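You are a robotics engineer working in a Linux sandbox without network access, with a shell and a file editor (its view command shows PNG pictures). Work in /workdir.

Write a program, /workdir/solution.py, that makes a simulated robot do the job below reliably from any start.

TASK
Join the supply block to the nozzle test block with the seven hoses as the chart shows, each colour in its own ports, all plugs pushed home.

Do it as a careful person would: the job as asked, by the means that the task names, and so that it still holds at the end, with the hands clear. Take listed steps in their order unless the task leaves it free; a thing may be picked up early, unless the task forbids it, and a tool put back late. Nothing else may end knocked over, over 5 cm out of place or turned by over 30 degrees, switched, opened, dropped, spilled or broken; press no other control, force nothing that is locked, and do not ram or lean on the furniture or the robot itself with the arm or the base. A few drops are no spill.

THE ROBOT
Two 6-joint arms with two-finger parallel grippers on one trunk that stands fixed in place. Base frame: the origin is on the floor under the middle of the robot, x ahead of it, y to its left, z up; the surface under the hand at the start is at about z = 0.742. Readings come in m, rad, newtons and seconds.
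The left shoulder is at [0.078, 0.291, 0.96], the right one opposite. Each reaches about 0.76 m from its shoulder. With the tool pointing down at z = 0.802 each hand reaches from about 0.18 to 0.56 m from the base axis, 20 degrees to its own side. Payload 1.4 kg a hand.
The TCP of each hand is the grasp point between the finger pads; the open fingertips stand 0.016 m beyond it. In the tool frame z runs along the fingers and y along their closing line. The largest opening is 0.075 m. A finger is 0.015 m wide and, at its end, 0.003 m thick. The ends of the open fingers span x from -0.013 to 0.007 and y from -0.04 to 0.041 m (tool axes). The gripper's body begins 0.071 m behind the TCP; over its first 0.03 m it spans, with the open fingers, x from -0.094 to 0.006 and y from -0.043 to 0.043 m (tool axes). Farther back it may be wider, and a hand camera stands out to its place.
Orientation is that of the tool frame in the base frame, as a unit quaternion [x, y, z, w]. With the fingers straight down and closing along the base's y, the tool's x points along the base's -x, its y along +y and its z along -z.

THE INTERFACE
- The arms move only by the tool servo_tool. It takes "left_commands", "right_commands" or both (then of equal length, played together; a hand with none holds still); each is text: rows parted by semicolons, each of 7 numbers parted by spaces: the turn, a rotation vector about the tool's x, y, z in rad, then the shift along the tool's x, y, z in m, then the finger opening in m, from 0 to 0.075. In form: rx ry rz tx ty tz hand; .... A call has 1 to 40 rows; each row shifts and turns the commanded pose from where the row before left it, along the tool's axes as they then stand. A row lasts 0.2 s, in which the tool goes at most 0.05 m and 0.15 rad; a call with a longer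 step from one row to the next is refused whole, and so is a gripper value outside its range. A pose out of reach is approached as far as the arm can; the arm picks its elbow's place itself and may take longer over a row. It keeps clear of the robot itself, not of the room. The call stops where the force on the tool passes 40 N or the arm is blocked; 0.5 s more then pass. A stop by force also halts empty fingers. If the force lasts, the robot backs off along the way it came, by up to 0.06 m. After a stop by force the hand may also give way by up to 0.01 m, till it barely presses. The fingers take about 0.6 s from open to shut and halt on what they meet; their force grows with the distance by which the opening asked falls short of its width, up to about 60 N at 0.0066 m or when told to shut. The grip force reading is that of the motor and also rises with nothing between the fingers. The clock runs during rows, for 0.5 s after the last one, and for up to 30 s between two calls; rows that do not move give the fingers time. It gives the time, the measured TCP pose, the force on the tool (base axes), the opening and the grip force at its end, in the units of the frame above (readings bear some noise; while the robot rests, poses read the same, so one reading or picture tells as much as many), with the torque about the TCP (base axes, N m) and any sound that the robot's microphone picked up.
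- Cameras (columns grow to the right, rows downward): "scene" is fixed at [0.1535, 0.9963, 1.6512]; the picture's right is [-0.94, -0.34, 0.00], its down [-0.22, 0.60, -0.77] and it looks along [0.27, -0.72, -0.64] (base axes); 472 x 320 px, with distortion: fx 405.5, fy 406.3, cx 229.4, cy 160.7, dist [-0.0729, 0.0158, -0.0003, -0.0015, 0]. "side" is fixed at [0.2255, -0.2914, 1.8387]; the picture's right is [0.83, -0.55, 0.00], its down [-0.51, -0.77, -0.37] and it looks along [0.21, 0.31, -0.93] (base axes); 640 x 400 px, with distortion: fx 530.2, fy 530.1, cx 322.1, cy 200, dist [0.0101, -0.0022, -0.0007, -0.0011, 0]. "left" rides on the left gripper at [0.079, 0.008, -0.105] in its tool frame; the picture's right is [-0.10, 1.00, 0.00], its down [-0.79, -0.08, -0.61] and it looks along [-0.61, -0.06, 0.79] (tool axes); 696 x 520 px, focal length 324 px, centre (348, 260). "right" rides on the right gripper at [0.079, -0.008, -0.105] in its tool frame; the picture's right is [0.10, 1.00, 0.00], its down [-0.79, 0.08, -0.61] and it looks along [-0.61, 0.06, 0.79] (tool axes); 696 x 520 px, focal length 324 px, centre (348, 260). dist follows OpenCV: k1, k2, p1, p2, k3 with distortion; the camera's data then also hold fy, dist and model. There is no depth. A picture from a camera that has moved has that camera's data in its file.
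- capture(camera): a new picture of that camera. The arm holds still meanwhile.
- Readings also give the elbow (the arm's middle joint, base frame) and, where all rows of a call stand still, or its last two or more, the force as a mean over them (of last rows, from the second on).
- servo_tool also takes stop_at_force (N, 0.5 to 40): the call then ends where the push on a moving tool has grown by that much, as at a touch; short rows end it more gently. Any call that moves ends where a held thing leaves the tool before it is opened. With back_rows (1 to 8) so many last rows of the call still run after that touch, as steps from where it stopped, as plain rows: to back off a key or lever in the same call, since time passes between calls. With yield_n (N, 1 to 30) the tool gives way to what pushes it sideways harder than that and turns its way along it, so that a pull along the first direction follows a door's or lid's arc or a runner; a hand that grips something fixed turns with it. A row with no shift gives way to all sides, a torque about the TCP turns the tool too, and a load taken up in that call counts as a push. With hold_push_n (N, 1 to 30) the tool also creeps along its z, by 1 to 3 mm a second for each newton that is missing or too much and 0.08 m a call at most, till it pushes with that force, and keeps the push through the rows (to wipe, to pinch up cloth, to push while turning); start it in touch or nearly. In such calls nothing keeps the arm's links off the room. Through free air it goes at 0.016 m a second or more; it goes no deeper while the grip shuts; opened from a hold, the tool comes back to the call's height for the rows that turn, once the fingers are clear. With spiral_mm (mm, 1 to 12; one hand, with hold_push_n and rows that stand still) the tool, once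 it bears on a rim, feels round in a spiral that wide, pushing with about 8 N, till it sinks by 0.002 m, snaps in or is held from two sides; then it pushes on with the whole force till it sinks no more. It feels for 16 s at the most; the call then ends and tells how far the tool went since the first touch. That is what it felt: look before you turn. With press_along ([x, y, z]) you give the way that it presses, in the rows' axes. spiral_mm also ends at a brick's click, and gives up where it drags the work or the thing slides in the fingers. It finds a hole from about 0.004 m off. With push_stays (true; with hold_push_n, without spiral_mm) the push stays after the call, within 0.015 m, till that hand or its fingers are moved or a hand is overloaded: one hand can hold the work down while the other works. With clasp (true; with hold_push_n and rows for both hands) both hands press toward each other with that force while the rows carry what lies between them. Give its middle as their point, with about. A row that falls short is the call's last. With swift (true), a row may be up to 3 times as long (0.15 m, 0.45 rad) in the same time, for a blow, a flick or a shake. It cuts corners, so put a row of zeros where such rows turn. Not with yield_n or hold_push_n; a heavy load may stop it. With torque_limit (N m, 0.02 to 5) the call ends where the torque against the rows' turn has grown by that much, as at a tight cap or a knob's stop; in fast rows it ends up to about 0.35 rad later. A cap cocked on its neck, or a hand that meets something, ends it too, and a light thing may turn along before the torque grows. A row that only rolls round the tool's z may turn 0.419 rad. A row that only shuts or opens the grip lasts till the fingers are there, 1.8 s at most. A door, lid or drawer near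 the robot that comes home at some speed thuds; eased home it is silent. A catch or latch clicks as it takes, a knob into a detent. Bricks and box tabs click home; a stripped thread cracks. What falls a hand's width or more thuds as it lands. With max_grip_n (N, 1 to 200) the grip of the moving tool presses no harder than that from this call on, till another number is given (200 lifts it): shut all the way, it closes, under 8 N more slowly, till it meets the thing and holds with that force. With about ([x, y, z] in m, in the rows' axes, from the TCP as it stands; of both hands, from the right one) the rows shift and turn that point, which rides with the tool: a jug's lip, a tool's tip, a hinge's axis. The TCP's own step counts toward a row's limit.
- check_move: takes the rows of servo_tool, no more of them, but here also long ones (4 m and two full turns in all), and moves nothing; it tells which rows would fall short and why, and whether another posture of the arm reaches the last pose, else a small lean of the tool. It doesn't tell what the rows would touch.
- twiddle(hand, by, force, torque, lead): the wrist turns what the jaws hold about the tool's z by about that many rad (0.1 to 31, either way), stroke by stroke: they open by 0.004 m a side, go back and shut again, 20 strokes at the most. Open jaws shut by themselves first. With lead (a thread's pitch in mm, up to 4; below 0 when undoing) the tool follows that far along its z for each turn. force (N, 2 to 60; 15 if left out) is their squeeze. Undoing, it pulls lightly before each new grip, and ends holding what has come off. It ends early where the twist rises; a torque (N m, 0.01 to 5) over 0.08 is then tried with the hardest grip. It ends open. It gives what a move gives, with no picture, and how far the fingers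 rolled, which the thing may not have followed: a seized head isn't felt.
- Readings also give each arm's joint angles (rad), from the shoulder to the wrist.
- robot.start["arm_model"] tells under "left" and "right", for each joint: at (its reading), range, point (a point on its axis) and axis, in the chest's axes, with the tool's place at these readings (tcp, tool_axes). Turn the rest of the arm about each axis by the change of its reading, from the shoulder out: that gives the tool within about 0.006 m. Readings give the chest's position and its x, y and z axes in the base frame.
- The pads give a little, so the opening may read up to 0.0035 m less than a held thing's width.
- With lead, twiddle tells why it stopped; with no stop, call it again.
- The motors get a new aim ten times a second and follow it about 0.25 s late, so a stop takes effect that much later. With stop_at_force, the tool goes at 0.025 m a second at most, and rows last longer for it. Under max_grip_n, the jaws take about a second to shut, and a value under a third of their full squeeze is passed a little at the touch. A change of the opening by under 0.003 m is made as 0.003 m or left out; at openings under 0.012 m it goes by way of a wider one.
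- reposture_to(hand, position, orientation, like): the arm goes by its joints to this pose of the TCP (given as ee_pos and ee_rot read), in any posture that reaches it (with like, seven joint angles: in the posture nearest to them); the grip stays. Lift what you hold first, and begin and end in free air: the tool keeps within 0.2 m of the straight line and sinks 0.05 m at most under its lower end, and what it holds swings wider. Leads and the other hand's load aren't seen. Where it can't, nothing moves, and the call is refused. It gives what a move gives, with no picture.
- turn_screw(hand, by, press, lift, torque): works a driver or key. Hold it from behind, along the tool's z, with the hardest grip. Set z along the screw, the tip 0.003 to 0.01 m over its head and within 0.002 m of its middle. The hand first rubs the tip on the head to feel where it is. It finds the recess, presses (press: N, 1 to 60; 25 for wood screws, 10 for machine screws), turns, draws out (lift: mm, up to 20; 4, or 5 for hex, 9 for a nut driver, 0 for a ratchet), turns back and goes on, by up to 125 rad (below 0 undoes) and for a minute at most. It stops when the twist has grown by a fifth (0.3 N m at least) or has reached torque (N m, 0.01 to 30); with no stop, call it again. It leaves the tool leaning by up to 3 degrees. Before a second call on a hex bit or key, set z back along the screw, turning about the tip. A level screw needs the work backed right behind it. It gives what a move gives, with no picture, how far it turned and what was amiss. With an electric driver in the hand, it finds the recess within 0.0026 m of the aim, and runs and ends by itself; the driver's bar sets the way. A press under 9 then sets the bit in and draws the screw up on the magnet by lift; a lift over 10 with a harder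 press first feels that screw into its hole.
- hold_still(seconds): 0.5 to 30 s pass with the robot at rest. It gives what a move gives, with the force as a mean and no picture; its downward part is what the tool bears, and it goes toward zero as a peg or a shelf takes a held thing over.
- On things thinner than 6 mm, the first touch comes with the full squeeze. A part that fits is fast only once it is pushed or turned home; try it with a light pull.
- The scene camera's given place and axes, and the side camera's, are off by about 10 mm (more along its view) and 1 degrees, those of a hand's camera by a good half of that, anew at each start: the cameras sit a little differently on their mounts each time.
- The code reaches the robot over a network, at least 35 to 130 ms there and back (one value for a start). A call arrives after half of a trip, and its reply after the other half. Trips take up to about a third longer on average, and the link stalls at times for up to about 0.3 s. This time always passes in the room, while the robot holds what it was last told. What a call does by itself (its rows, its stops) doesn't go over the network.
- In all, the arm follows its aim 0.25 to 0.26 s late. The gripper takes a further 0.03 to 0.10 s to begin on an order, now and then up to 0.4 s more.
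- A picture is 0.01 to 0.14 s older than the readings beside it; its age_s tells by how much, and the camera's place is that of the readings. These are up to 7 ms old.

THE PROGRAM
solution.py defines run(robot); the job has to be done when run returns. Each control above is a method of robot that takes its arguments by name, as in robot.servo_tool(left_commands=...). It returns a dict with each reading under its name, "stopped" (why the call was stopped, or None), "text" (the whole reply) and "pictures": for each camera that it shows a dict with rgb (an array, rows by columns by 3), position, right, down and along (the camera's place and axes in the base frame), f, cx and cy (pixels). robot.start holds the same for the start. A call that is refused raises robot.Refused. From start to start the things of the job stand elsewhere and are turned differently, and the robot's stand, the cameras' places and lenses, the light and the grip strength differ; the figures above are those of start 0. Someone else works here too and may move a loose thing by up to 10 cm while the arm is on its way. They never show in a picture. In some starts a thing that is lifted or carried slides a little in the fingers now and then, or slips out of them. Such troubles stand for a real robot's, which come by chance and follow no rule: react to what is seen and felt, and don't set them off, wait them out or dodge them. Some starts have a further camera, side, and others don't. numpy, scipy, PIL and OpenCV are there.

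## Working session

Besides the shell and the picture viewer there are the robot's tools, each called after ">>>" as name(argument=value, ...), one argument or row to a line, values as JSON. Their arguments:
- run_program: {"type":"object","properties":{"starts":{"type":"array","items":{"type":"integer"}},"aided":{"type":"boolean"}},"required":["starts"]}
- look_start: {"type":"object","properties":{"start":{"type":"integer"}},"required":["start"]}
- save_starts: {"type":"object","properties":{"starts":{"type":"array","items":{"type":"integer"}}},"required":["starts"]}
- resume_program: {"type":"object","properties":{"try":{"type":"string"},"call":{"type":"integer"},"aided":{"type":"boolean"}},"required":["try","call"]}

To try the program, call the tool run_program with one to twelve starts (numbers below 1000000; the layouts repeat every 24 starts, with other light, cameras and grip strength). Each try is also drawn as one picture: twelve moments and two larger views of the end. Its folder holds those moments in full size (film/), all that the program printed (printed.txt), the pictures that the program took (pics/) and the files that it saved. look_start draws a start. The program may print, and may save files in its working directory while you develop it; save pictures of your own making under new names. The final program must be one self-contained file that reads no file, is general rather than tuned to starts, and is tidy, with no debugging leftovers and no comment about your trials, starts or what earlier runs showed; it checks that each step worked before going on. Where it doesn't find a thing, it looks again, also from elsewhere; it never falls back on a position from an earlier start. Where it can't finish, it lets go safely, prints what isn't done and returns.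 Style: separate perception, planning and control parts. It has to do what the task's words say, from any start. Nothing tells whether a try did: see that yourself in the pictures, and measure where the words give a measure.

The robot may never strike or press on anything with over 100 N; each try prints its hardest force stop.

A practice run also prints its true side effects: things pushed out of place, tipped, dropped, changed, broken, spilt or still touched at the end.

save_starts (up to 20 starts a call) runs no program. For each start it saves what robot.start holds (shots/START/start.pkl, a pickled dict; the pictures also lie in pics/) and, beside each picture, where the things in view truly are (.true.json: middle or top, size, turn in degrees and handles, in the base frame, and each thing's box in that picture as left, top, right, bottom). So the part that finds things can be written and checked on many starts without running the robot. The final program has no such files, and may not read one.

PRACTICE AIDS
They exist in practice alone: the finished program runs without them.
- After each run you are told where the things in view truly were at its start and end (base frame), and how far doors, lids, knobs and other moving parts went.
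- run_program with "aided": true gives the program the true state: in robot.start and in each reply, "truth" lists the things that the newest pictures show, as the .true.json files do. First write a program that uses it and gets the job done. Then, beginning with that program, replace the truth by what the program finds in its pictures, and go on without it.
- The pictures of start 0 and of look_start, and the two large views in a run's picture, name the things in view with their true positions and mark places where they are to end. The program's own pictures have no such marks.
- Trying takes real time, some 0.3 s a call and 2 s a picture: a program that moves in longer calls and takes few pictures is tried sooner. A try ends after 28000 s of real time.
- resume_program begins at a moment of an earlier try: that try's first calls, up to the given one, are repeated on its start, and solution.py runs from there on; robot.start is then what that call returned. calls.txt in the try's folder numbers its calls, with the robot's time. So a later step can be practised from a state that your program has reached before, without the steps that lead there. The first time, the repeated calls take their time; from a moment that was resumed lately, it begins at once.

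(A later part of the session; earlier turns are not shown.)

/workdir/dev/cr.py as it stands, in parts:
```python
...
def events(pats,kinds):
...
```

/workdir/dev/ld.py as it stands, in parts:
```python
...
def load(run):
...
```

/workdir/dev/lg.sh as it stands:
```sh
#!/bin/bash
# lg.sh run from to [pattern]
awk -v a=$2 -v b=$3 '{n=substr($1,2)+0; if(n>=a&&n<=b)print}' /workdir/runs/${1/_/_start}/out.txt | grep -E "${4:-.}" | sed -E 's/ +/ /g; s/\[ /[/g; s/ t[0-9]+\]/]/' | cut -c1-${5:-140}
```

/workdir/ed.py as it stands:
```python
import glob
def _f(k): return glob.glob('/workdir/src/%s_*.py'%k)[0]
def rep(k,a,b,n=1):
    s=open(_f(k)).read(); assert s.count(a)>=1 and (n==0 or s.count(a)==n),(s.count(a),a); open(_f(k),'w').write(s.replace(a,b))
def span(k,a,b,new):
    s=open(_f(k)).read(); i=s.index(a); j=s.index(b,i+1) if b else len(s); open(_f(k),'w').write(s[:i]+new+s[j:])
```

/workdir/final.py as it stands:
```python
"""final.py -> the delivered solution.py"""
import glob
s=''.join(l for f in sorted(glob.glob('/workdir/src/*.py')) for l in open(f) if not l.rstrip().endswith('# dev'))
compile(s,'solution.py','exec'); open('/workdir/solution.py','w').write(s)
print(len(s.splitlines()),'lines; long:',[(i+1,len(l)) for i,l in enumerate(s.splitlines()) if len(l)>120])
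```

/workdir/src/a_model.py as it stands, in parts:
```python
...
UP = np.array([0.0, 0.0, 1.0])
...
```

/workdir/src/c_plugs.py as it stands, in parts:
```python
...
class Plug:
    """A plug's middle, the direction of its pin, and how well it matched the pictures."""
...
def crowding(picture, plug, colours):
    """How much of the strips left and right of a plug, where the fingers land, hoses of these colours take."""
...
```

>>> run_program(
  starts=[127,151,175,124,125,128],
  aided=true,
)

```text
start 127: the program ran to its end; ended at 321 s after 184 calls; force stops 0; side effects: none; picture: runs/051_start127/film.png
truly, at the start (base frame, m): white hose middle [0.483, 0.147, 0.744]; white hose plug middle [0.335, 0.157, 0.747], turned 86.0 degrees; white hose plug middle [0.631, 0.136, 0.747], turned 86.0 degrees; yellow hose middle [0.483, 0.074, 0.744]; yellow hose plug middle [0.34, 0.117, 0.747], turned 74.0 degrees; yellow hose plug middle [0.625, 0.032, 0.747], turned 73.0 degrees; orange hose middle [0.398, 0.123, 0.744]; orange hose plug middle [0.254, 0.157, 0.747], turned 77.0 degrees; orange hose plug middle [0.542, 0.088, 0.747], turned 77.0 degrees; black hose middle [0.386, 0.043, 0.744]; black hose plug middle [0.239, 0.057, 0.747], turned 85.0 degrees; black hose plug middle [0.534, 0.03, 0.747], turned 85.0 degrees; blue hose middle [0.478, -0.264, 0.744]; blue hose plug middle [0.33, -0.251, 0.747], turned 85.0 degrees; blue hose plug middle [0.626, -0.277, 0.747], turned 85.0 degrees; red hose middle [0.413, -0.307, 0.744]
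truly, at the end (base frame, m): white hose middle [0.483, 0.147, 0.744]; white hose plug middle [0.335, 0.157, 0.747], turned 86.0 degrees; white hose plug middle [0.631, 0.136, 0.747], turned 86.0 degrees; yellow hose middle [0.508, -0.109, 0.861]; yellow hose plug middle [0.482, -0.042, 0.787], turned 18.0 degrees; yellow hose plug middle [0.518, -0.167, 0.787], turned -27.0 degrees; orange hose middle [0.397, 0.121, 0.744]; orange hose plug middle [0.253, 0.157, 0.747], turned 76.0 degrees; orange hose plug middle [0.542, 0.088, 0.747], turned 78.0 degrees; black hose middle [0.386, 0.043, 0.744]; black hose plug middle [0.239, 0.057, 0.747], turned 85.0 degrees; black hose plug middle [0.534, 0.03, 0.747], turned 85.0 degrees; blue hose middle [0.359, -0.112, 0.86]; blue hose plug middle [0.338, -0.167, 0.787], turned 140.0 degrees; blue hose plug middle [0.374, -0.042, 0.787], turned 166.0 degrees; red hose middle [0.414, -0.303, 0.744]

start 151: the program ran to its end; ended at 341 s after 188 calls; force stops 0; side effects: none; picture: runs/051_start151/film.png
truly, at the start (base frame, m): white hose middle [0.483, 0.147, 0.744]; white hose plug middle [0.335, 0.157, 0.747], turned 86.0 degrees; white hose plug middle [0.631, 0.136, 0.747], turned 86.0 degrees; yellow hose middle [0.483, 0.074, 0.744]; yellow hose plug middle [0.34, 0.116, 0.747], turned 74.0 degrees; yellow hose plug middle [0.625, 0.032, 0.747], turned 73.0 degrees; orange hose middle [0.398, 0.122, 0.744]; orange hose plug middle [0.254, 0.157, 0.747], turned 77.0 degrees; orange hose plug middle [0.542, 0.088, 0.747], turned 77.0 degrees; black hose middle [0.386, 0.043, 0.744]; black hose plug middle [0.239, 0.057, 0.747], turned 85.0 degrees; black hose plug middle [0.534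, 0.03, 0.747], turned 85.0 degrees; blue hose middle [0.478, -0.264, 0.744]; blue hose plug middle [0.33, -0.251, 0.747], turned 85.0 degrees; blue hose plug middle [0.625, -0.278, 0.747], turned 85.0 degrees; red hose middle [0.413, -0.308, 0.744]
truly, at the end (base frame, m): white hose middle [0.483, 0.147, 0.744]; white hose plug middle [0.335, 0.157, 0.747], turned 86.0 degrees; white hose plug middle [0.631, 0.136, 0.747], turned 86.0 degrees; yellow hose middle [0.505, -0.107, 0.861]; yellow hose plug middle [0.482, -0.043, 0.787], turned 14.0 degrees; yellow hose plug middle [0.518, -0.167, 0.787], turned -10.0 degrees; orange hose middle [0.395, 0.121, 0.744]; orange hose plug middle [0.251, 0.158, 0.747], turned 75.0 degrees; orange hose plug middle [0.54, 0.089, 0.747], turned 79.0 degrees; black hose middle [0.386, 0.043, 0.744]; black hose plug middle [0.239, 0.057, 0.747], turned 85.0 degrees; black hose plug middle [0.534, 0.03, 0.747], turned 85.0 degrees; blue hose middle [0.357, -0.111, 0.86]; blue hose plug middle [0.338, -0.167, 0.787], turned 145.0 degrees; blue hose plug middle [0.374, -0.042, 0.787], turned 151.0 degrees; red hose middle [0.413, -0.308, 0.744]

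start 175: the program ran to its end; ended at 323 s after 187 calls; force stops 0; side effects: none; picture: runs/051_start175/film.png
truly, at the start (base frame, m): white hose middle [0.483, 0.147, 0.744]; white hose plug middle [0.335, 0.157, 0.747], turned 86.0 degrees; white hose plug middle [0.631, 0.136, 0.747], turned 86.0 degrees; yellow hose middle [0.483, 0.074, 0.744]; yellow hose plug middle [0.34, 0.117, 0.747], turned 74.0 degrees; yellow hose plug middle [0.625, 0.032, 0.747], turned 73.0 degrees; orange hose middle [0.398, 0.123, 0.744]; orange hose plug middle [0.254, 0.157, 0.747], turned 77.0 degrees; orange hose plug middle [0.542, 0.088, 0.747], turned 77.0 degrees; black hose middle [0.386, 0.043, 0.744]; black hose plug middle [0.239, 0.057, 0.747], turned 85.0 degrees; black hose plug middle [0.534, 0.03, 0.747], turned 85.0 degrees; blue hose middle [0.478, -0.264, 0.744]; blue hose plug middle [0.33, -0.251, 0.747], turned 85.0 degrees; blue hose plug middle [0.626, -0.277, 0.747], turned 85.0 degrees; red hose middle [0.413, -0.307, 0.744]
truly, at the end (base frame, m): white hose middle [0.483, 0.147, 0.744]; white hose plug middle [0.335, 0.157, 0.747], turned 86.0 degrees; white hose plug middle [0.631, 0.136, 0.747], turned 86.0 degrees; yellow hose middle [0.507, -0.109, 0.861]; yellow hose plug middle [0.482, -0.042, 0.787], turned 16.0 degrees; yellow hose plug middle [0.518, -0.167, 0.787], turned -23.0 degrees; orange hose middle [0.398, 0.121, 0.744]; orange hose plug middle [0.254, 0.157, 0.747], turned 75.0 degrees; orange hose plug middle [0.542, 0.088, 0.747], turned 77.0 degrees; black hose middle [0.386, 0.043, 0.744]; black hose plug middle [0.239, 0.057, 0.747], turned 85.0 degrees; black hose plug middle [0.534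, 0.03, 0.747], turned 85.0 degrees; blue hose middle [0.359, -0.11, 0.86]; blue hose plug middle [0.338, -0.167, 0.787], turned 156.0 degrees; blue hose plug middle [0.374, -0.042, 0.787], turned 153.0 degrees; red hose middle [0.413, -0.307, 0.744]

start 124: the program ran to its end; ended at 363 s after 199 calls; force stops 0; side effects: none; picture: runs/051_start124/film.png
truly, at the start (base frame, m): white hose middle [0.531, 0.272, 0.744]; white hose plug middle [0.383, 0.279, 0.747], turned 87.0 degrees; white hose plug middle [0.679, 0.266, 0.747], turned 87.0 degrees; yellow hose middle [0.411, 0.18, 0.748]; yellow hose plug middle [0.287, 0.097, 0.747], turned -58.0 degrees; yellow hose plug middle [0.528, 0.271, 0.752], turned -51.0 degrees; orange hose middle [0.496, 0.2, 0.744]; orange hose plug middle [0.348, 0.202, 0.747], turned 88.0 degrees; orange hose plug middle [0.644, 0.205, 0.747], turned 93.0 degrees; black hose middle [0.478, 0.161, 0.745]; black hose plug middle [0.33, 0.159, 0.748], turned 90.0 degrees; black hose plug middle [0.627, 0.166, 0.747], turned 93.0 degrees; blue hose middle [0.535, -0.15, 0.744]; blue hose plug middle [0.388, -0.141, 0.747], turned 84.0 degrees; blue hose plug middle [0.684, -0.147, 0.747], turned 93.0 degrees; red hose middle [0.457, -0.184, 0.744]
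truly, at the end (base frame, m): white hose middle [0.534, 0.272, 0.744]; white hose plug middle [0.386, 0.278, 0.747], turned 87.0 degrees; white hose plug middle [0.682, 0.265, 0.747], turned 86.0 degrees; yellow hose middle [0.552, 0.003, 0.862]; yellow hose plug middle [0.568, -0.067, 0.787], turned -25.0 degrees; yellow hose plug middle [0.532, 0.057, 0.787], turned 38.0 degrees; orange hose middle [0.496, 0.2, 0.744]; orange hose plug middle [0.348, 0.202, 0.747], turned 88.0 degrees; orange hose plug middle [0.644, 0.205, 0.747], turned 93.0 degrees; black hose middle [0.502, 0.149, 0.744]; black hose plug middle [0.355, 0.135, 0.747], turned 93.0 degrees; black hose plug middle [0.649, 0.167, 0.747], turned 97.0 degrees; blue hose middle [0.409, -0.014, 0.861]; blue hose plug middle [0.388, -0.068, 0.787], turned 157.0 degrees; blue hose plug middle [0.424, 0.057, 0.787], turned -169.0 degrees; red hose middle [0.457, -0.183, 0.744]

start 125: the program ran to its end; ended at 370 s after 206 calls; force stops 0; side effects: none; picture: runs/051_start125/film.png
truly, at the start (base frame, m): white hose middle [0.565, 0.154, 0.746]; white hose plug middle [0.417, 0.161, 0.748], turned 91.0 degrees; white hose plug middle [0.714, 0.144, 0.747], turned 87.0 degrees; yellow hose middle [0.442, 0.179, 0.744]; yellow hose plug middle [0.293, 0.179, 0.747], turned 90.0 degrees; yellow hose plug middle [0.59, 0.179, 0.747], turned 90.0 degrees; orange hose middle [0.452, 0.148, 0.745]; orange hose plug middle [0.304, 0.141, 0.747], turned 92.0 degrees; orange hose plug middle [0.6, 0.159, 0.753], turned 95.0 degrees; black hose middle [0.519, 0.098, 0.744]; black hose plug middle [0.371, 0.105, 0.747], turned 87.0 degrees; black hose plug middle [0.667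, 0.091, 0.747], turned 87.0 degrees; blue hose middle [0.432, -0.188, 0.744]; blue hose plug middle [0.288, -0.172, 0.747], turned 82.0 degrees; blue hose plug middle [0.585, -0.192, 0.747], turned 84.0 degrees; red hose middle [0.498, -0.251, 0.744]
truly, at the end (base frame, m): white hose middle [0.565, 0.155, 0.746]; white hose plug middle [0.417, 0.164, 0.748], turned 89.0 degrees; white hose plug middle [0.714, 0.144, 0.747], turned 87.0 degrees; yellow hose middle [0.559, -0.056, 0.859]; yellow hose plug middle [0.532, 0.008, 0.787], turned 9.0 degrees; yellow hose plug middle [0.568, -0.117, 0.787], turned -17.0 degrees; orange hose middle [0.452, 0.148, 0.745]; orange hose plug middle [0.304, 0.141, 0.747], turned 92.0 degrees; orange hose plug middle [0.6, 0.16, 0.753], turned 95.0 degrees; black hose middle [0.519, 0.098, 0.744]; black hose plug middle [0.371, 0.105, 0.747], turned 87.0 degrees; black hose plug middle [0.667, 0.091, 0.747], turned 87.0 degrees; blue hose middle [0.417, -0.06, 0.859]; blue hose plug middle [0.388, -0.117, 0.787], turned 166.0 degrees; blue hose plug middle [0.424, 0.008, 0.787], turned -138.0 degrees; red hose middle [0.498, -0.251, 0.744]

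start 128: the program ran to its end; ended at 362 s after 204 calls; force stops 0; side effects: none; picture: runs/051_start128/film.png
truly, at the start (base frame, m): white hose middle [0.545, 0.275, 0.746]; white hose plug middle [0.401, 0.313, 0.748], turned 76.0 degrees; white hose plug middle [0.689, 0.239, 0.747], turned 77.0 degrees; yellow hose middle [0.455, 0.295, 0.744]; yellow hose plug middle [0.307, 0.299, 0.747], turned 88.0 degrees; yellow hose plug middle [0.604, 0.291, 0.747], turned 88.0 degrees; orange hose middle [0.467, 0.255, 0.744]; orange hose plug middle [0.319, 0.265, 0.747], turned 86.0 degrees; orange hose plug middle [0.615, 0.245, 0.747], turned 86.0 degrees; black hose middle [0.445, 0.21, 0.744]; black hose plug middle [0.297, 0.22, 0.747], turned 86.0 degrees; black hose plug middle [0.593, 0.201, 0.747], turned 86.0 degrees; blue hose middle [0.466, -0.095, 0.744]; blue hose plug middle [0.319, -0.088, 0.747], turned 90.0 degrees; blue hose plug middle [0.615, -0.094, 0.747], turned 89.0 degrees; red hose middle [0.514, -0.192, 0.747]
truly, at the end (base frame, m): white hose middle [0.477, 0.305, 0.746]; white hose plug middle [0.335, 0.348, 0.747], turned -108.0 degrees; white hose plug middle [0.62, 0.264, 0.747], turned -106.0 degrees; yellow hose middle [0.559, 0.046, 0.859]; yellow hose plug middle [0.532, 0.107, 0.787], turned 8.0 degrees; yellow hose plug middle [0.568, -0.017, 0.787], turned -17.0 degrees; orange hose middle [0.467, 0.255, 0.744]; orange hose plug middle [0.319, 0.265, 0.747], turned 86.0 degrees; orange hose plug middle [0.615, 0.245, 0.747], turned 86.0 degrees; black hose middle [0.445, 0.21, 0.744]; black hose plug middle [0.297, 0.22, 0.747], turned 86.0 degrees; black hose plug middle [0.593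, 0.201, 0.747], turned 86.0 degrees; blue hose middle [0.414, 0.042, 0.862]; blue hose plug middle [0.388, -0.017, 0.787], turned 157.0 degrees; blue hose plug middle [0.424, 0.108, 0.787], turned -179.0 degrees; red hose middle [0.514, -0.192, 0.747]
```

```bash
cd /workdir; for s in 127 151 175 124 125 128; do echo "== $s"; dev/lg.sh 051_$s 58 2000 'crowded|pick|SETB|hanging|held .* w |!!|stretch 0.27|Error' 120 | grep -v "'snap'" | head -24; done
```

```text
== 127
[60] crowded [0. 1.]
[60] crowded [0. 1.]
[63] crowded [0. 1.]
[63] crowded [0. 1.]
[65] crowded [0. 1.]
[67] pick left angle 57 open 0.019 cost 2.17 [-2. -0.9 19.8] roll -0.10
[69] held yellow 0.60 w 0.0122 angle 57 [-4.4 -1.2 23.9] T[340 115 747] tilt 90 d[-2.2 3.7 -6.1]
[75] hanging yellow 0.67 off [5.5 4.1 -3.1] [0.07 -0.12 -0.99] [1, 1] T[357 -44 958] tilt 8 d[-1.5 3.1 -1.1]
[80] held yellow 0.55 w 0.0128 angle 90 [0.8 0.2 12.6] T[357 -44 958] tilt 8 d[-0.2 6.9 -0.5]
[84] stretch 0.278 [-3.7, 1.6] [([0.356, 0.215, 0.947], 54), ([0.348, -0.059, 0.97], 15)]
[93] hanging yellow 0.67 off [2.9 9.3 -2.4] [0.12 0.05 -0.99] [1, 1] T[354 -39 959] tilt 7 d[-1.1 3.3 -1.4]
[98] held yellow 0.64 w 0.0122 angle 54 [1.7 0.3 11.2] T[355 -39 958] tilt 7 d[-0.5 6. -1.2]
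[125] crowded [0. 0.56]
[125] crowded [0.44 0. ]
[125] crowded [0. 0.56]
[125] crowded [0.44 0. ]
[127] crowded [0. 0.11]
[129] pick right angle 58 open 0.028 cost 0.98 [-0.6 -1.6 16.5] roll 0.21
[131] held blue 0.63 w 0.0125 angle 58 [3.9 -0.1 13.4] T[329 -252 748] tilt 89 d[2.3 7.2 2.7]
[137] hanging blue 0.53 off [17.8 -9.7 4.9] [0.06 0.12 -0.99] [1, 1] T[368 30 966] tilt 8 d[-0.2 5.3 -1.1]
[142] held blue 0.58 w 0.0122 angle 89 [6.7 -0.3 10.9] T[369 29 968] tilt 8 d[-0.5 6.7 -0.6]
[146] stretch 0.278 [-3.2, 1.7] [([0.35, -0.221, 0.943], 53), ([0.347, 0.049, 0.965], 1)]
[155] hanging blue 0.56 off [14.8 -17. 2.7] [-0.11 -0.21 -0.97] [1, 1] T[365 22 965] tilt 16 d[-0.2 6. -2.3]
[160] held blue 0.71 w 0.0125 angle 53 [1.1 -0.4 10.1] T[363 23 966] tilt 16 d[-0.1 6.1 0. ]
== 151
[60] crowded [0. 1.]
[60] crowded [0. 1.]
[63] crowded [0. 1.]
[63] crowded [0. 1.]
[65] crowded [0. 1.]
[67] pick left angle 57 open 0.019 cost 2.18 [-2.8 0.4 19.1] roll -0.10
[69] held yellow 0.62 w 0.0122 angle 57 [-0.9 -0.9 17.4] T[339 114 747] tilt 90 d[-0.6 4.7 1.1]
[75] hanging yellow 0.64 off [7.4 -2.1 -2.3] [0.07 -0.13 -0.99] [1, 1] T[358 -51 958] tilt 8 d[-0.6 3.9 -0.3]
[82] held yellow 0.57 w 0.0130 angle 90 [0.7 0.4 12.4] T[357 -52 957] tilt 8 d[-0.4 9.6 1. ]
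[86] stretch 0.278 [-3.4, 4.0] [([0.354, 0.212, 0.943], 54), ([0.347, -0.063, 0.969], 15)]
[95] hanging yellow 0.62 off [10. 2.2 -1.4] [0.13 0.07 -0.99] [1, 1] T[360 -47 959] tilt 8 d[-0. 4.2 -0.4]
[102] held yellow 0.72 w 0.0130 angle 54 [2.8 0.2 12.3] T[361 -48 958] tilt 9 d[-0.8 8.5 -1.5]
[129] crowded [0.33 0.78]
[129] crowded [0.56 0. ]
[129] crowded [0.33 0.78]
[129] crowded [0.56 0. ]
[131] crowded [0. 0.67]
[133] pick right angle 58 open 0.019 cost 1.85 [0.3 -0.7 15.4] roll 0.10
[135] held blue 0.63 w 0.0125 angle 58 [2.5 0. 13.2] T[329 -254 747] tilt 91 d[3.3 6.5 2.3]
[141] hanging blue 0.48 off [18.6 -5.9 -1.5] [0.05 0.24 -0.97] [1, 1] T[368 31 960] tilt 8 d[0.6 8.1 -1.5]
[146] held blue 0.53 w 0.0122 angle 89 [2.8 -0.6 11.7] T[366 32 959] tilt 8 d[-0. 8.3 -0.1]
[150] stretch 0.278 [-3.9, 4.1] [([0.35, -0.22, 0.942], 55), ([0.345, 0.047, 0.968], 6)]
[159] hanging blue 0.59 off [14.9 -14.4 2.1] [-0.23 -0.3 -0.92] [1, 1] T[365 25 963] tilt 22 d[-0.1 5.6 -0.9]
[164] held blue 0.73 w 0.0125 angle 54 [1.9 -0.6 11.1] T[364 25 963] tilt 22 d[0.5 8.4 -0.3]
== 175
[60] crowded [0. 1.]
[60] crowded [0. 1.]
[63] crowded [0. 1.]
[63] crowded [0. 1.]
[65] crowded [0. 1.]
[67] pick left angle 57 open 0.019 cost 2.17 [-2.6 1.3 18.8] roll -0.10
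[69] held yellow 0.58 w 0.0122 angle 57 [-4.6 -2.3 24.2] T[339 114 747] tilt 90 d[-2. 3.9 -7.3]
[75] hanging yellow 0.64 off [11.7 5.5 1.5] [0.07 -0.14 -0.99] [1, 1] T[363 -44 965] tilt 9 d[-1.3 4.5 -3.5]
[80] held yellow 0.54 w 0.0129 angle 91 [1.8 0.2 12.7] T[361 -44 964] tilt 9 d[-0.8 6.8 -0.8]
[84] stretch 0.278 [-1.7, 2.8] [([0.354, 0.212, 0.949], 54), ([0.347, -0.062, 0.969], 14)]
[93] hanging yellow 0.65 off [8.6 12.6 -2.4] [0.11 0.06 -0.99] [1, 1] T[359 -38 960] tilt 7 d[-0.4 5.6 -2.4]
[98] held yellow 0.65 w 0.0127 angle 53 [1.6 0.4 12.9] T[359 -38 960] tilt 8 d[-0.7 7.3 -1.5]
[125] crowded [0. 0.89]
[125] crowded [0.56 0. ]
[125] crowded [0. 0.89]
[125] crowded [0.56 0. ]
[128] crowded [0. 0.56]
[128] crowded [0.56 0. ]
[128] crowded [0. 0.56]
[128] crowded [0.56 0. ]
[130] crowded [0. 0.67]
[132] pick right angle 58 open 0.019 cost 1.88 [-0.4 -0.1 14.9] roll 0.10
[134] held blue 0.63 w 0.0129 angle 58 [0.6 0.1 13.2] T[330 -254 747] tilt 90 d[2.2 6.2 1.3]
[140] hanging blue 0.53 off [17.2 -9.1 4. ] [-0.01 0.14 -0.99] [1, 1] T[369 28 965] tilt 9 d[-1.8 7.9 -1. ]
== 124
[60] crowded [0.44 0. ]
[60] crowded [0.44 0. ]
[62] crowded [0.33 0.11]
[64] pick left angle 56 open 0.019 cost 1.80 [-2.1 -2.1 14.8] roll 0.00
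[66] held yellow 0.51 w 0.0124 angle 56 [-3.5 -0.4 17. ] T[531 269 752] tilt 104 d[-6.8 5.4 -6.1]
[72] hanging yellow 0.64 off [-2.3 -2. 3.2] [0.05 -0.18 -0.98] [1, 1] T[354 -49 965] tilt 11 d[-6.3 2. -1.8]
[77] held yellow 0.54 w 0.0122 angle 90 [1.9 0.1 11.7] T[356 -48 964] tilt 11 d[-8.1 3.3 -1. ]
[81] stretch 0.278 [-4.0, 4.2] [([0.353, -0.056, 0.967], 1), ([0.362, 0.212, 0.95], 65)]
[90] hanging yellow 0.67 off [-10.8 3.5 7.7] [-0.18 0.25 -0.95] [1, 1] T[347 -43 969] tilt 18 d[-7.8 1.5 -1.3]
[95] held yellow 0.60 w 0.0124 angle 54 [0.8 0.2 10.8] T[344 -43 969] tilt 18 d[-8.2 2.4 -0.2]
[99] SETBACK the plug did not snap in
[108] hanging yellow 0.70 off [-21.5 -7.8 1.7] [-0.07 -0.08 -0.99] [1, 1] T[336 33 964] tilt 6 d[-7.5 4.2 -2.3]
[113] held yellow 0.71 w 0.0129 angle 54 [3. -0.2 11.1] T[334 34 964] tilt 6 d[-6.9 4. -1.5]
[134] !! stopped in row 10 (right hand): the arm was blocked; the commanded pose is now the measured one {'heard': 'snap
[140] crowded [0. 0.33]
[140] crowded [0.44 0. ]
[140] crowded [0. 0.33]
[140] crowded [0.44 0. ]
[142] crowded [0. 0.78]
[144] pick right angle 59 open 0.019 cost 2.98 [-2.2 -1.2 16.7] roll 0.31
[146] held blue 0.57 w 0.0117 angle 59 [-2.1 0.7 18.7] T[388 -141 747] tilt 90 d[-7.8 6.6 1. ]
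[152] hanging blue 0.70 off [2.3 9.4 2.7] [0.01 0.15 -0.99] [1, 1] T[360 50 965] tilt 9 d[-7.7 4.4 -2.3]
[157] held blue 0.57 w 0.0129 angle 90 [2.5 -0.2 12.1] T[360 49 963] tilt 9 d[-7.5 2.6 -1.3]
[161] stretch 0.278 [-3.3, 3.2] [([0.359, -0.22, 0.943], 57), ([0.355, 0.05, 0.969], 0)]
== 125
[64] pick left angle 57 open 0.028 cost 0.07 [0.6 2.6 17.7] roll -0.00
[66] held yellow 0.65 w 0.0129 angle 57 [-0.6 -0.6 21.9] T[293 175 747] tilt 90 d[-3.6 -0.8 -5.8]
[72] hanging yellow 0.63 off [0.8 -0.4 7.6] [0.09 -0.12 -0.99] [1, 1] T[355 -43 970] tilt 9 d[-4.2 -2.4 -2.4]
[79] held yellow 0.56 w 0.0129 angle 90 [1.2 0.3 13.1] T[355 -43 970] tilt 9 d[-2.9 3. 0.1]
[83] stretch 0.278 [-3.7, 4.4] [([0.357, 0.214, 0.949], 53), ([0.347, -0.054, 0.964], 1)]
[92] hanging yellow 0.62 off [1.7 5.7 5.7] [0.12 0.25 -0.96] [1, 1] T[353 -38 967] tilt 16 d[-1.3 -1.3 -1.3]
[97] held yellow 0.64 w 0.0129 angle 54 [2.3 0.2 14. ] T[353 -37 967] tilt 16 d[-4.3 1.4 -0.7]
[124] crowded [0. 0.78]
[124] crowded [0.11 0. ]
[124] crowded [0. 0.78]
[124] crowded [0.11 0. ]
[127] crowded [0. 0.22]
[127] crowded [1. 0.]
[127] crowded [0. 0.22]
[127] crowded [1. 0.]
[131] pick right angle 92 open 0.028 cost 1.15 [4.3 -0.9 11.4] roll 0.00
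[133] held blue 0.55 w 0.0123 angle 92 [4.9 0.1 11.8] T[287 -170 747] tilt 91 d[-0.7 -0.8 -2.3]
[139] hanging blue 0.65 off [-9.1 3.6 1.1] [0.05 0.19 -0.98] [1, 1] T[345 47 964] tilt 10 d[-4.1 1.6 -2.9]
[146] held blue 0.55 w 0.0129 angle 89 [1.6 -0.5 13.3] T[345 47 964] tilt 10 d[-3.7 -3.6 0.1]
[153] hanging blue 0.62 off [8.7 6.2 14.7] [-0.01 -0.03 -1. ] [1, 1] T[363 -36 976] tilt 1 d[-4.3 -2.8 -1.3]
[160] held blue 0.71 w 0.0129 angle 54 [6.7 0.1 13.5] T[366 -37 972] tilt 5 d[-2.4 1. -1.9]
[164] stretch 0.278 [-3.6, 3.2] [([0.356, -0.217, 0.943], 53), ([0.351, 0.055, 0.967], 14)]
[173] hanging blue 0.60 off [-38.9 -1.3 5.9] [0.31 -0.06 -0.95] [1, 1] T[307 35 967] tilt 18 d[4.1 8.7 -1.1]
[182] held blue 0.65 w 0.0129 angle 64 [-1.2 -0.6 11.8] T[321 32 965] tilt 20 d[-4.2 -4.1 -0.8]
== 128
[60] crowded [0. 0.78]
[60] crowded [0. 0.78]
[64] pick left angle 57 open 0.028 cost 0.07 [1.1 0.3 15.5] roll 0.00
[66] held yellow 0.60 w 0.0131 angle 57 [-1.2 -1.1 18.5] T[307 300 747] tilt 90 d[-6.6 -2.9 -5.4]
[72] hanging yellow 0.62 off [-7.1 0.6 2.6] [0.07 -0.16 -0.99] [1, 1] T[352 -40 965] tilt 9 d[-9.1 -4.4 -2.4]
[79] held yellow 0.55 w 0.0131 angle 91 [1.9 0.5 12.2] T[351 -39 964] tilt 9 d[-10.2 -2.5 1.2]
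[83] stretch 0.278 [-4.6, 5.0] [([0.362, 0.217, 0.949], 53), ([0.354, -0.051, 0.967], 2)]
[92] hanging yellow 0.65 off [-7.6 7.3 6.1] [0.11 0.32 -0.94] [1, 1] T[351 -34 967] tilt 19 d[-8.6 -3.7 -0.9]
[97] held yellow 0.69 w 0.0128 angle 54 [2.2 0.5 14. ] T[351 -34 967] tilt 20 d[-12.1 -1.1 0.2]
[124] crowded [0.44 1. ]
[124] crowded [0.44 1. ]
[127] crowded [0. 0.56]
[127] crowded [0. 0.11]
[127] crowded [0. 0.56]
[127] crowded [0. 0.11]
[129] crowded [0. 0.44]
[131] pick right angle 92 open 0.019 cost 2.98 [1.2 0.8 14.1] roll 0.41
[133] held blue 0.47 w 0.0121 angle 92 [3.7 0.3 15. ] T[319 -91 747] tilt 91 d[-9.7 -1.2 -1. ]
[139] hanging blue 0.73 off [17.8 -12.9 -6.4] [0.03 0.04 -1. ] [1, 1] T[377 35 956] tilt 3 d[-9.2 -2.9 -2.4]
[146] held blue 0.49 w 0.0130 angle 92 [1.9 -0.5 12.8] T[378 52 961] tilt 8 d[-8.6 -4.1 -1.1]
[153] hanging blue 0.65 off [-5. 0. 11.5] [0.03 0.05 -1. ] [1, 1] T[354 -40 973] tilt 3 d[-9. -5. -1.5]
[160] held blue 0.75 w 0.0124 angle 54 [3.8 0.4 13.3] T[356 -41 970] tilt 5 d[-11.1 -0.9 -0.2]
[164] stretch 0.278 [-1.9, 3.5] [([0.365, -0.217, 0.946], 52), ([0.357, 0.059, 0.969], 17)]
[173] hanging blue 0.65 off [10.7 -8.8 10.1] [-0.02 -0.13 -0.99] [1, 1] T[370 37 972] tilt 7 d[-9.3 -0.8 -1.9]
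```

```bash
cd /workdir; python3 final.py; diff v/solution_045.py solution.py; python3 -m pyflakes solution.py 2>&1 | head -5; cat dev/mock.py | head -5
```

```text
1788 lines; long: []
46a47
> HOSE_LENGTH = 0.258  # between the ferrules
515a517,520
>     def leftward(self):
>         return unit(np.cross(UP, self.axis))
> 
>     @property
596a602,610
> def crowding(picture, plug, colours):
>     """How much of the strips left and right of a plug, where the fingers land, hoses of these colours take."""
>     along, side, out = grid(np.linspace(-0.022, 0.01, 9), [1, -1], np.linspace(0.009, 0.015, 4))
>     strips = np.outer(along, plug.axis) + np.outer(side * out, plug.leftward)
>     uv = picture.project(plug.centre - 0.003 * UP + strips)
>     taken = np.reshape([sample(picture.paint(colour), uv) > 0.5 for colour in colours], (-1, 9, 2, 4))
>     return taken.any(axis=(0, 3)).mean(axis=0)
> 
> 
951c965
<     def grasp_lying(self, hand, plug, tried):
---
>     def grasp_lying(self, hand, plug, crowded, tried):
955a970,973
>         # Narrowly open, and one of them grazing the barrel, the fingers leave out a hose that lies against it.
>         narrow = max(crowded) > 0.3 or len(tried) % 2
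>         if narrow and abs(crowded[1] - crowded[0]) > 0.2:
>             plug = Plug(plug.centre + 0.003 * np.sign(crowded[1] - crowded[0]) * plug.leftward, plug.axis)
965c983
<                 + 4 * skews**2 + 6 * shortfall(reach, 0.15) + 100 * (reach < 0.03) + (not flat)
---
>                 + 4 * skews**2 + 6 * shortfall(reach, 0.15) + 100 * (reach < 0.03) + (not flat) + max(crowded)
972,973c990
<         # A narrow opening slips in between the plug and a hose that lies against it.
<         for opening in (0.019,) if len(tried) % 2 else (0.028, 0.022):
---
>         for opening in (0.019,) if narrow else (0.028, 0.022):
1008a1026,1034
>     def stretching(self, hand, grips, span):
>         """Poses in which this hand holds its plug upright, and the other draws the hose off level, that far."""
>         other, grip = OTHER[hand], grips[OTHER[hand]]
>         plug = Plug(np.array([0.35, 0.06 * SIDE[hand], 0.97]), -UP)
>         axes = attitude(-90.0 * SIDE[other], max(grip_angle(grip) - 70, 0))
>         ferrule = grip.centre - TIP_REACH * grip.axis
>         pose = frame(axes, plug.centre + [0.0, span * SIDE[other], -0.015] - axes @ ferrule)
>         return {other: pose, hand: self.grasp_hanging(hand, plug, pose, grip_angle(grips[hand]))}
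> 
1269a1296
>         self.kinked = set()  # the hands whose end of the hose hangs too crooked for a good grip
1375c1402
<         """Looks the table and the blocks over; for each view, the loose plugs of that colour."""
---
>         """Looks the table and the blocks over; for each view, a picture and the loose plugs of that colour."""
1389c1416,1420
<             yield plugs
---
>             yield pictures[0], plugs
> 
>     def plan_grasp(self, hand, colour, picture, plug, tried):
>         loose = [other for other in CHART if other != colour and self.open_ends(other)]
>         return self.planner.grasp_lying(hand, plug, crowding(picture, plug, loose), tried)
1394c1425
<         for number, plugs in enumerate(self.sightings(colour)):
---
>         for number, (picture, plugs) in enumerate(self.sightings(colour)):
1396c1427
<                 grasp = self.planner.grasp_lying(hand, plug, self.tried[colour])
---
>                 grasp = self.plan_grasp(hand, colour, picture, plug, self.tried[colour])
1407a1439
>         self.kinked.clear()
1417c1449
<         grasp = self.tried[colour][-1] = self.planner.grasp_lying(hand, plugs[0], self.tried[colour][:-1])
---
>         grasp = self.tried[colour][-1] = self.plan_grasp(hand, colour, picture, plugs[0], self.tried[colour][:-1])
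1447a1480,1485
>     def unkink(self, hand):
>         """Pulls the hose lightly across that hand's plug, which leaves it bent away from the gripper's body."""
>         self.kinked.discard(hand)
>         for span in (0.2, HOSE_LENGTH + 0.02, 0.22):
>             self.travel(self.planner.stretching(hand, self.grips, span), HANDS, 0.4)
> 
1476c1514
<         """Takes the plug that hangs from the other hand, or takes it anew."""
---
>         """Takes the plug that hangs from the other hand, or takes it anew; squarely, if it got away before."""
1477a1516,1517
>             if hand in self.kinked and grip_angle(self.grips[OTHER[hand]]) > 0:
>                 self.unkink(hand)
1481a1522,1530
>         try:
>             self.catch(hand, colour, plug, 90 if hand in self.kinked else angle)
>         finally:
>             if not self.well_held(hand):
>                 self.kinked.add(hand)
> 
>     def catch(self, hand, colour, plug, angle):
>         """Brings the open fingers round a hanging plug, by eye, and shuts them."""
>         at_rest = plug.centre
1489a1539,1540
>             if np.linalg.norm(plug.centre - at_rest) > 0.035:
>                 break
1648c1699,1701
<             lacking = [hand for hand in self.open_ends(colour) if not self.well_held(hand)]
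---
>             # An empty hand goes first, then the one that has held its plug longer.
>             hands = [hand for hand in self.open_ends(colour) if hand not in self.grips] + list(self.grips)
>             lacking = [hand for hand in hands if not self.well_held(hand)]
1650c1703
<                 self.take_hanging(min(lacking, key=self.grips.__contains__), colour)
---
>                 self.take_hanging(lacking[0], colour)
python3.13: No module named pyflakes
"""mock.py starts fail_rate [v] : dry run of the control flow with ideal arms and faked perception"""
import sys,glob,pickle,json,re,time,numpy as np
G={}
for f in sorted(glob.glob('/workdir/src/*.py')): exec(compile(open(f).read(),f,'exec'),G)
globals().update({k:v for k,v in G.items() if not k.startswith('__')})
```

```bash
cd /workdir; python3 - <<'E'
from ed import *
rep('f','''picture, plug, tried):
        loose''','''picture, plug, tried):
        """The best grasp on a plug, given what the picture shows of other loose hoses beside it."""
        loose''')
E
cd dev; export OMP_NUM_THREADS=1; sed -n 5,80p mock.py | cut -c1-190; cat > t.py <<'E'
from cr import *
for run,e,ps,plug,cal,rest in events(['046*'],('close',)):
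    print(crowding(ps[0],plug,[]),crowding(ps[0],plug,['orange','white']),crowding(ps[0],Plug(plug.centre,-UP),['red']))
E
python3 t.py
```

```text
globals().update({k:v for k,v in G.items() if not k.startswith('__')})
C=pickle.load(open('/workdir/dev/cal025.pkl','rb')); RATE=float(sys.argv[2]); V=len(sys.argv)>3
class Robot:
    class Refused(Exception): pass
    def __init__(s):
        s.pose={h:Job.REST[h].copy() for h in HANDS}; s.open={h:.075 for h in HANDS}; s.lost={h:False for h in HANDS}; s.t=0; s.start=s.r()
    def r(s,**kw):
        d=dict(t=s.t,stopped=None); d.update(kw)
        for h in HANDS:
            d[h+'_joint angles']=np.insert(inverse(h,s.pose[h]),2,0); d[h+'_ee_pos']=s.pose[h][:3,3]; d[h+'_ee_rot']=Rotation.from_matrix(s.pose[h][:3,:3]).as_quat()
            d[h+'_grip_width']=s.open[h] or (0 if s.lost[h] else .013); d[h+'_wrist_force']=[0,0,0]
        return d
    def servo_tool(s,**kw):
        for k,t in kw.items():
            if not k.endswith('commands'): continue
            h=k.split('_')[0]; rows=np.array([r.split() for r in t.split(';')],float); assert len(rows)<=40
            for r in rows:
                assert np.linalg.norm(r[:3])<=.15 and np.linalg.norm(r[3:6])<=.05
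                s.pose[h]=s.pose[h]@frame(rotation(r[:3]),r[3:6]); s.open[h]=r[6]
                if not joint_room(inverse(h,s.pose[h]))>-.03: note('LIMIT',h,inverse(h,s.pose[h]).round(2))
            s.lost[h]=(s.lost[h] or rng.random()<RATE/6) and not s.open[h]
        s.t+=.2*len(rows)+.6
        if rng.random()<RATE/10: return s.r(stopped='x')
        return s.r(**({'heard':'snap'} if sys._getframe(2).f_code.co_name in('plug_in','push_home') and len(rows)>=14 and rng.random()>4*RATE else {}))
    def hold_still(s,seconds): s.t+=seconds; return s.r()
    def capture(s,camera): return s.r(pictures={camera:{'rgb':np.zeros((520,696,3),np.uint8)}})
def note(*a):
    t=' '.join(map(str,a))
    if "out of reach" in t: import traceback; t+=" ".join("%s:%d"%(f.name,f.lineno) for f in traceback.extract_tb(sys.exc_info()[2])[1:]); t="LIMIT"+t[20:]
    m=re.search(r'(watch|best) cost ([\d.]+)',t)
    if V or re.search('tight|gaps|LIMIT',t) or (m and float(m[2])>2): print('t%.0f'%robot.t,LAB[0],t[:200])
LAB=['']
ok=lambda:0.6*(rng.random()>RATE)
def lying(picture,colour,floor):
    y=dict(white=.30,yellow=.26,orange=.21,black=.16,blue=-.16,red=-.2,green=-.25)[colour]
    ps=[Plug(apply(job.planner.bench,[x,y,.747]),np.array([np.sign(x),0,0]),ok()) for x in(-.11,.19)]
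    return [p for p in ps if picture.shows(p.centre) and p.score>0 and np.linalg.norm(floor-p.centre,axis=1).min()<.02]
def locate(pictures,colour,belief,discord):
    p=Plug(belief.plug.centre.copy(),belief.plug.axis,ok())
    if p.tip[2]<BLOCK_TOP:
        ports=job.calibration.ports; p.centre[:2]=ports[np.linalg.norm(ports-p.tip,axis=1).argmin()][:2]-TIP_REACH*p.axis[:2]
    return p
G.update(note=note,seen=lambda*a,**k:0,keep=lambda*a:0,truth=lambda*a:'',snapshot=lambda j,l:LAB.__setitem__(0,l),ORDER=lambda j:j.order,restore=lambda j:j.persist(2,j.choose_order) or True,
  lying_plugs=lying,fallen_plugs=lambda*a:[],is_painted=lambda*a:True,plugs_near=lambda p,c,b:[Plug(b.plug.centre,b.plug.axis,ok())],
  fit_plug=lambda p,c,g,*a:Plug(g.centre,g.axis,ok()),locate_plug=locate,anchor=lambda*a:5)
Job.survey=lambda s:0
Job.pressing=lambda s,h,q,f:np.tile(q,(len(f),1))
for k,s in enumerate(map(int,sys.argv[1].split(','))):
    rng=np.random.default_rng(s+100*k+int(__import__("os").environ.get("SEED",0))); robot=Robot(); job=Job(robot); t=time.time()
    cal=job.calibration=Calibration.__new__(Calibration); cal.__dict__.update(C[s]); cal.grey={h:np.ones(3) for h in HANDS}
    if 'AT' in __import__('os').environ: cal.rows=cal.rows+np.append(eval(__import__('os').environ['AT'])[k]-cal.rows[:,:2].mean(0),0)
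    job.planner=Planner(cal,job.seated); job.work(); print(s,job.planner.bench[:2,3].round(2),'seated',len(job.seated),'t%.0f'%robot.t,'cpu %.0f'%(time.time()-t))
[0. 0.] [0. 1.] [0. 0.]
[0. 0.] [0. 0.] [0. 0.]
```

```bash
cd /workdir/dev; export OMP_NUM_THREADS=1; K=$(python3 -c "
import pickle;k=list(pickle.load(open('cal025.pkl','rb')));print(','.join(map(str,k[:2])),','.join(map(str,k[2:4])))"); set -- $K; (timeout 500 python3 mock.py $1 0.15 2>&1 | grep -vE "cost|gaps|tight" | tail -8 | cut -c1-200 & timeout 500 python3 mock.py $2 0.08 2>&1 | grep -vE "cost|gaps|tight" | tail -8 | cut -c1-200; wait); cd ..; python3 final.py; rm -rf src_052; cp -r src src_052; cp solution.py v/solution_052.py; md5sum solution.py
```

```text
    ~~~~~~~~~~~~~~~~~^^^^^^^^^^^^^^^^^^^^
  File "/workdir/src/f_job.py", line 253, in take_hanging
    self.unkink(hand)
    ~~~~~~~~~~~^^^^^^
  File "/workdir/src/f_job.py", line 219, in unkink
    self.look(hand); note("stretch", span, [self.arms.reply[h + "_wrist_force"][1] for h in HANDS], [(t["centre"], t.get("tilt")) for t in PROXY.truth or [] if "plug" in t["name"] and t["centre"][2] >
                                                                                                                                           ^^^^^
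NameError: name 'PROXY' is not defined
    ~~~~~~~~~~~~~~~~~^^^^^^^^^^^^^^^^^^^^
  File "/workdir/src/f_job.py", line 253, in take_hanging
    self.unkink(hand)
    ~~~~~~~~~~~^^^^^^
  File "/workdir/src/f_job.py", line 219, in unkink
    self.look(hand); note("stretch", span, [self.arms.reply[h + "_wrist_force"][1] for h in HANDS], [(t["centre"], t.get("tilt")) for t in PROXY.truth or [] if "plug" in t["name"] and t["centre"][2] >
                                                                                                                                           ^^^^^
NameError: name 'PROXY' is not defined
1789 lines; long: []
7c8475082ec640aea21a028b316bc58f  solution.py
```

```bash
cd /workdir; sed -i '/self.look(hand); note("stretch"/d' src/f_job.py; cd dev; export OMP_NUM_THREADS=1; K=$(python3 -c "
import pickle;k=list(pickle.load(open('cal025.pkl','rb')));print(','.join(map(str,k[:2])),','.join(map(str,k[2:4])))"); set -- $K; (timeout 550 python3 -u mock.py $1 0.15 2>&1 | grep -vE "cost|gaps|tight" | tail -8 | cut -c1-200 & timeout 550 python3 -u mock.py $2 0.08 2>&1 | grep -vE "cost|gaps|tight" | tail -8 | cut -c1-200; wait); cd ..; python3 final.py; rm -rf src_052; cp -r src src_052; cp solution.py v/solution_052.py; md5sum solution.py
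```

```text
26 [ 0.36 -0.16] seated 14 t880 cpu 80
Setback: a plug slipped from the fingers.
Setback: x.
Setback: the hanging plug was lost from sight.
Setback: the plug is no longer where it was seen.
Setback: the held plug was not seen.
Setback: the fingers did not close on the plug.
27 [ 0.46 -0.01] seated 14 t800 cpu 78
Setback: a plug slipped from the fingers.
Setback: a plug slipped from the fingers.
Setback: a plug slipped from the fingers.
Setback: the fingers did not close on the plug.
Setback: the hanging plug was lost from sight.
Setback: x.
Setback: x.
25 [ 0.46 -0.01] seated 14 t1352 cpu 102
1789 lines; long: []
7c8475082ec640aea21a028b316bc58f  solution.py
```

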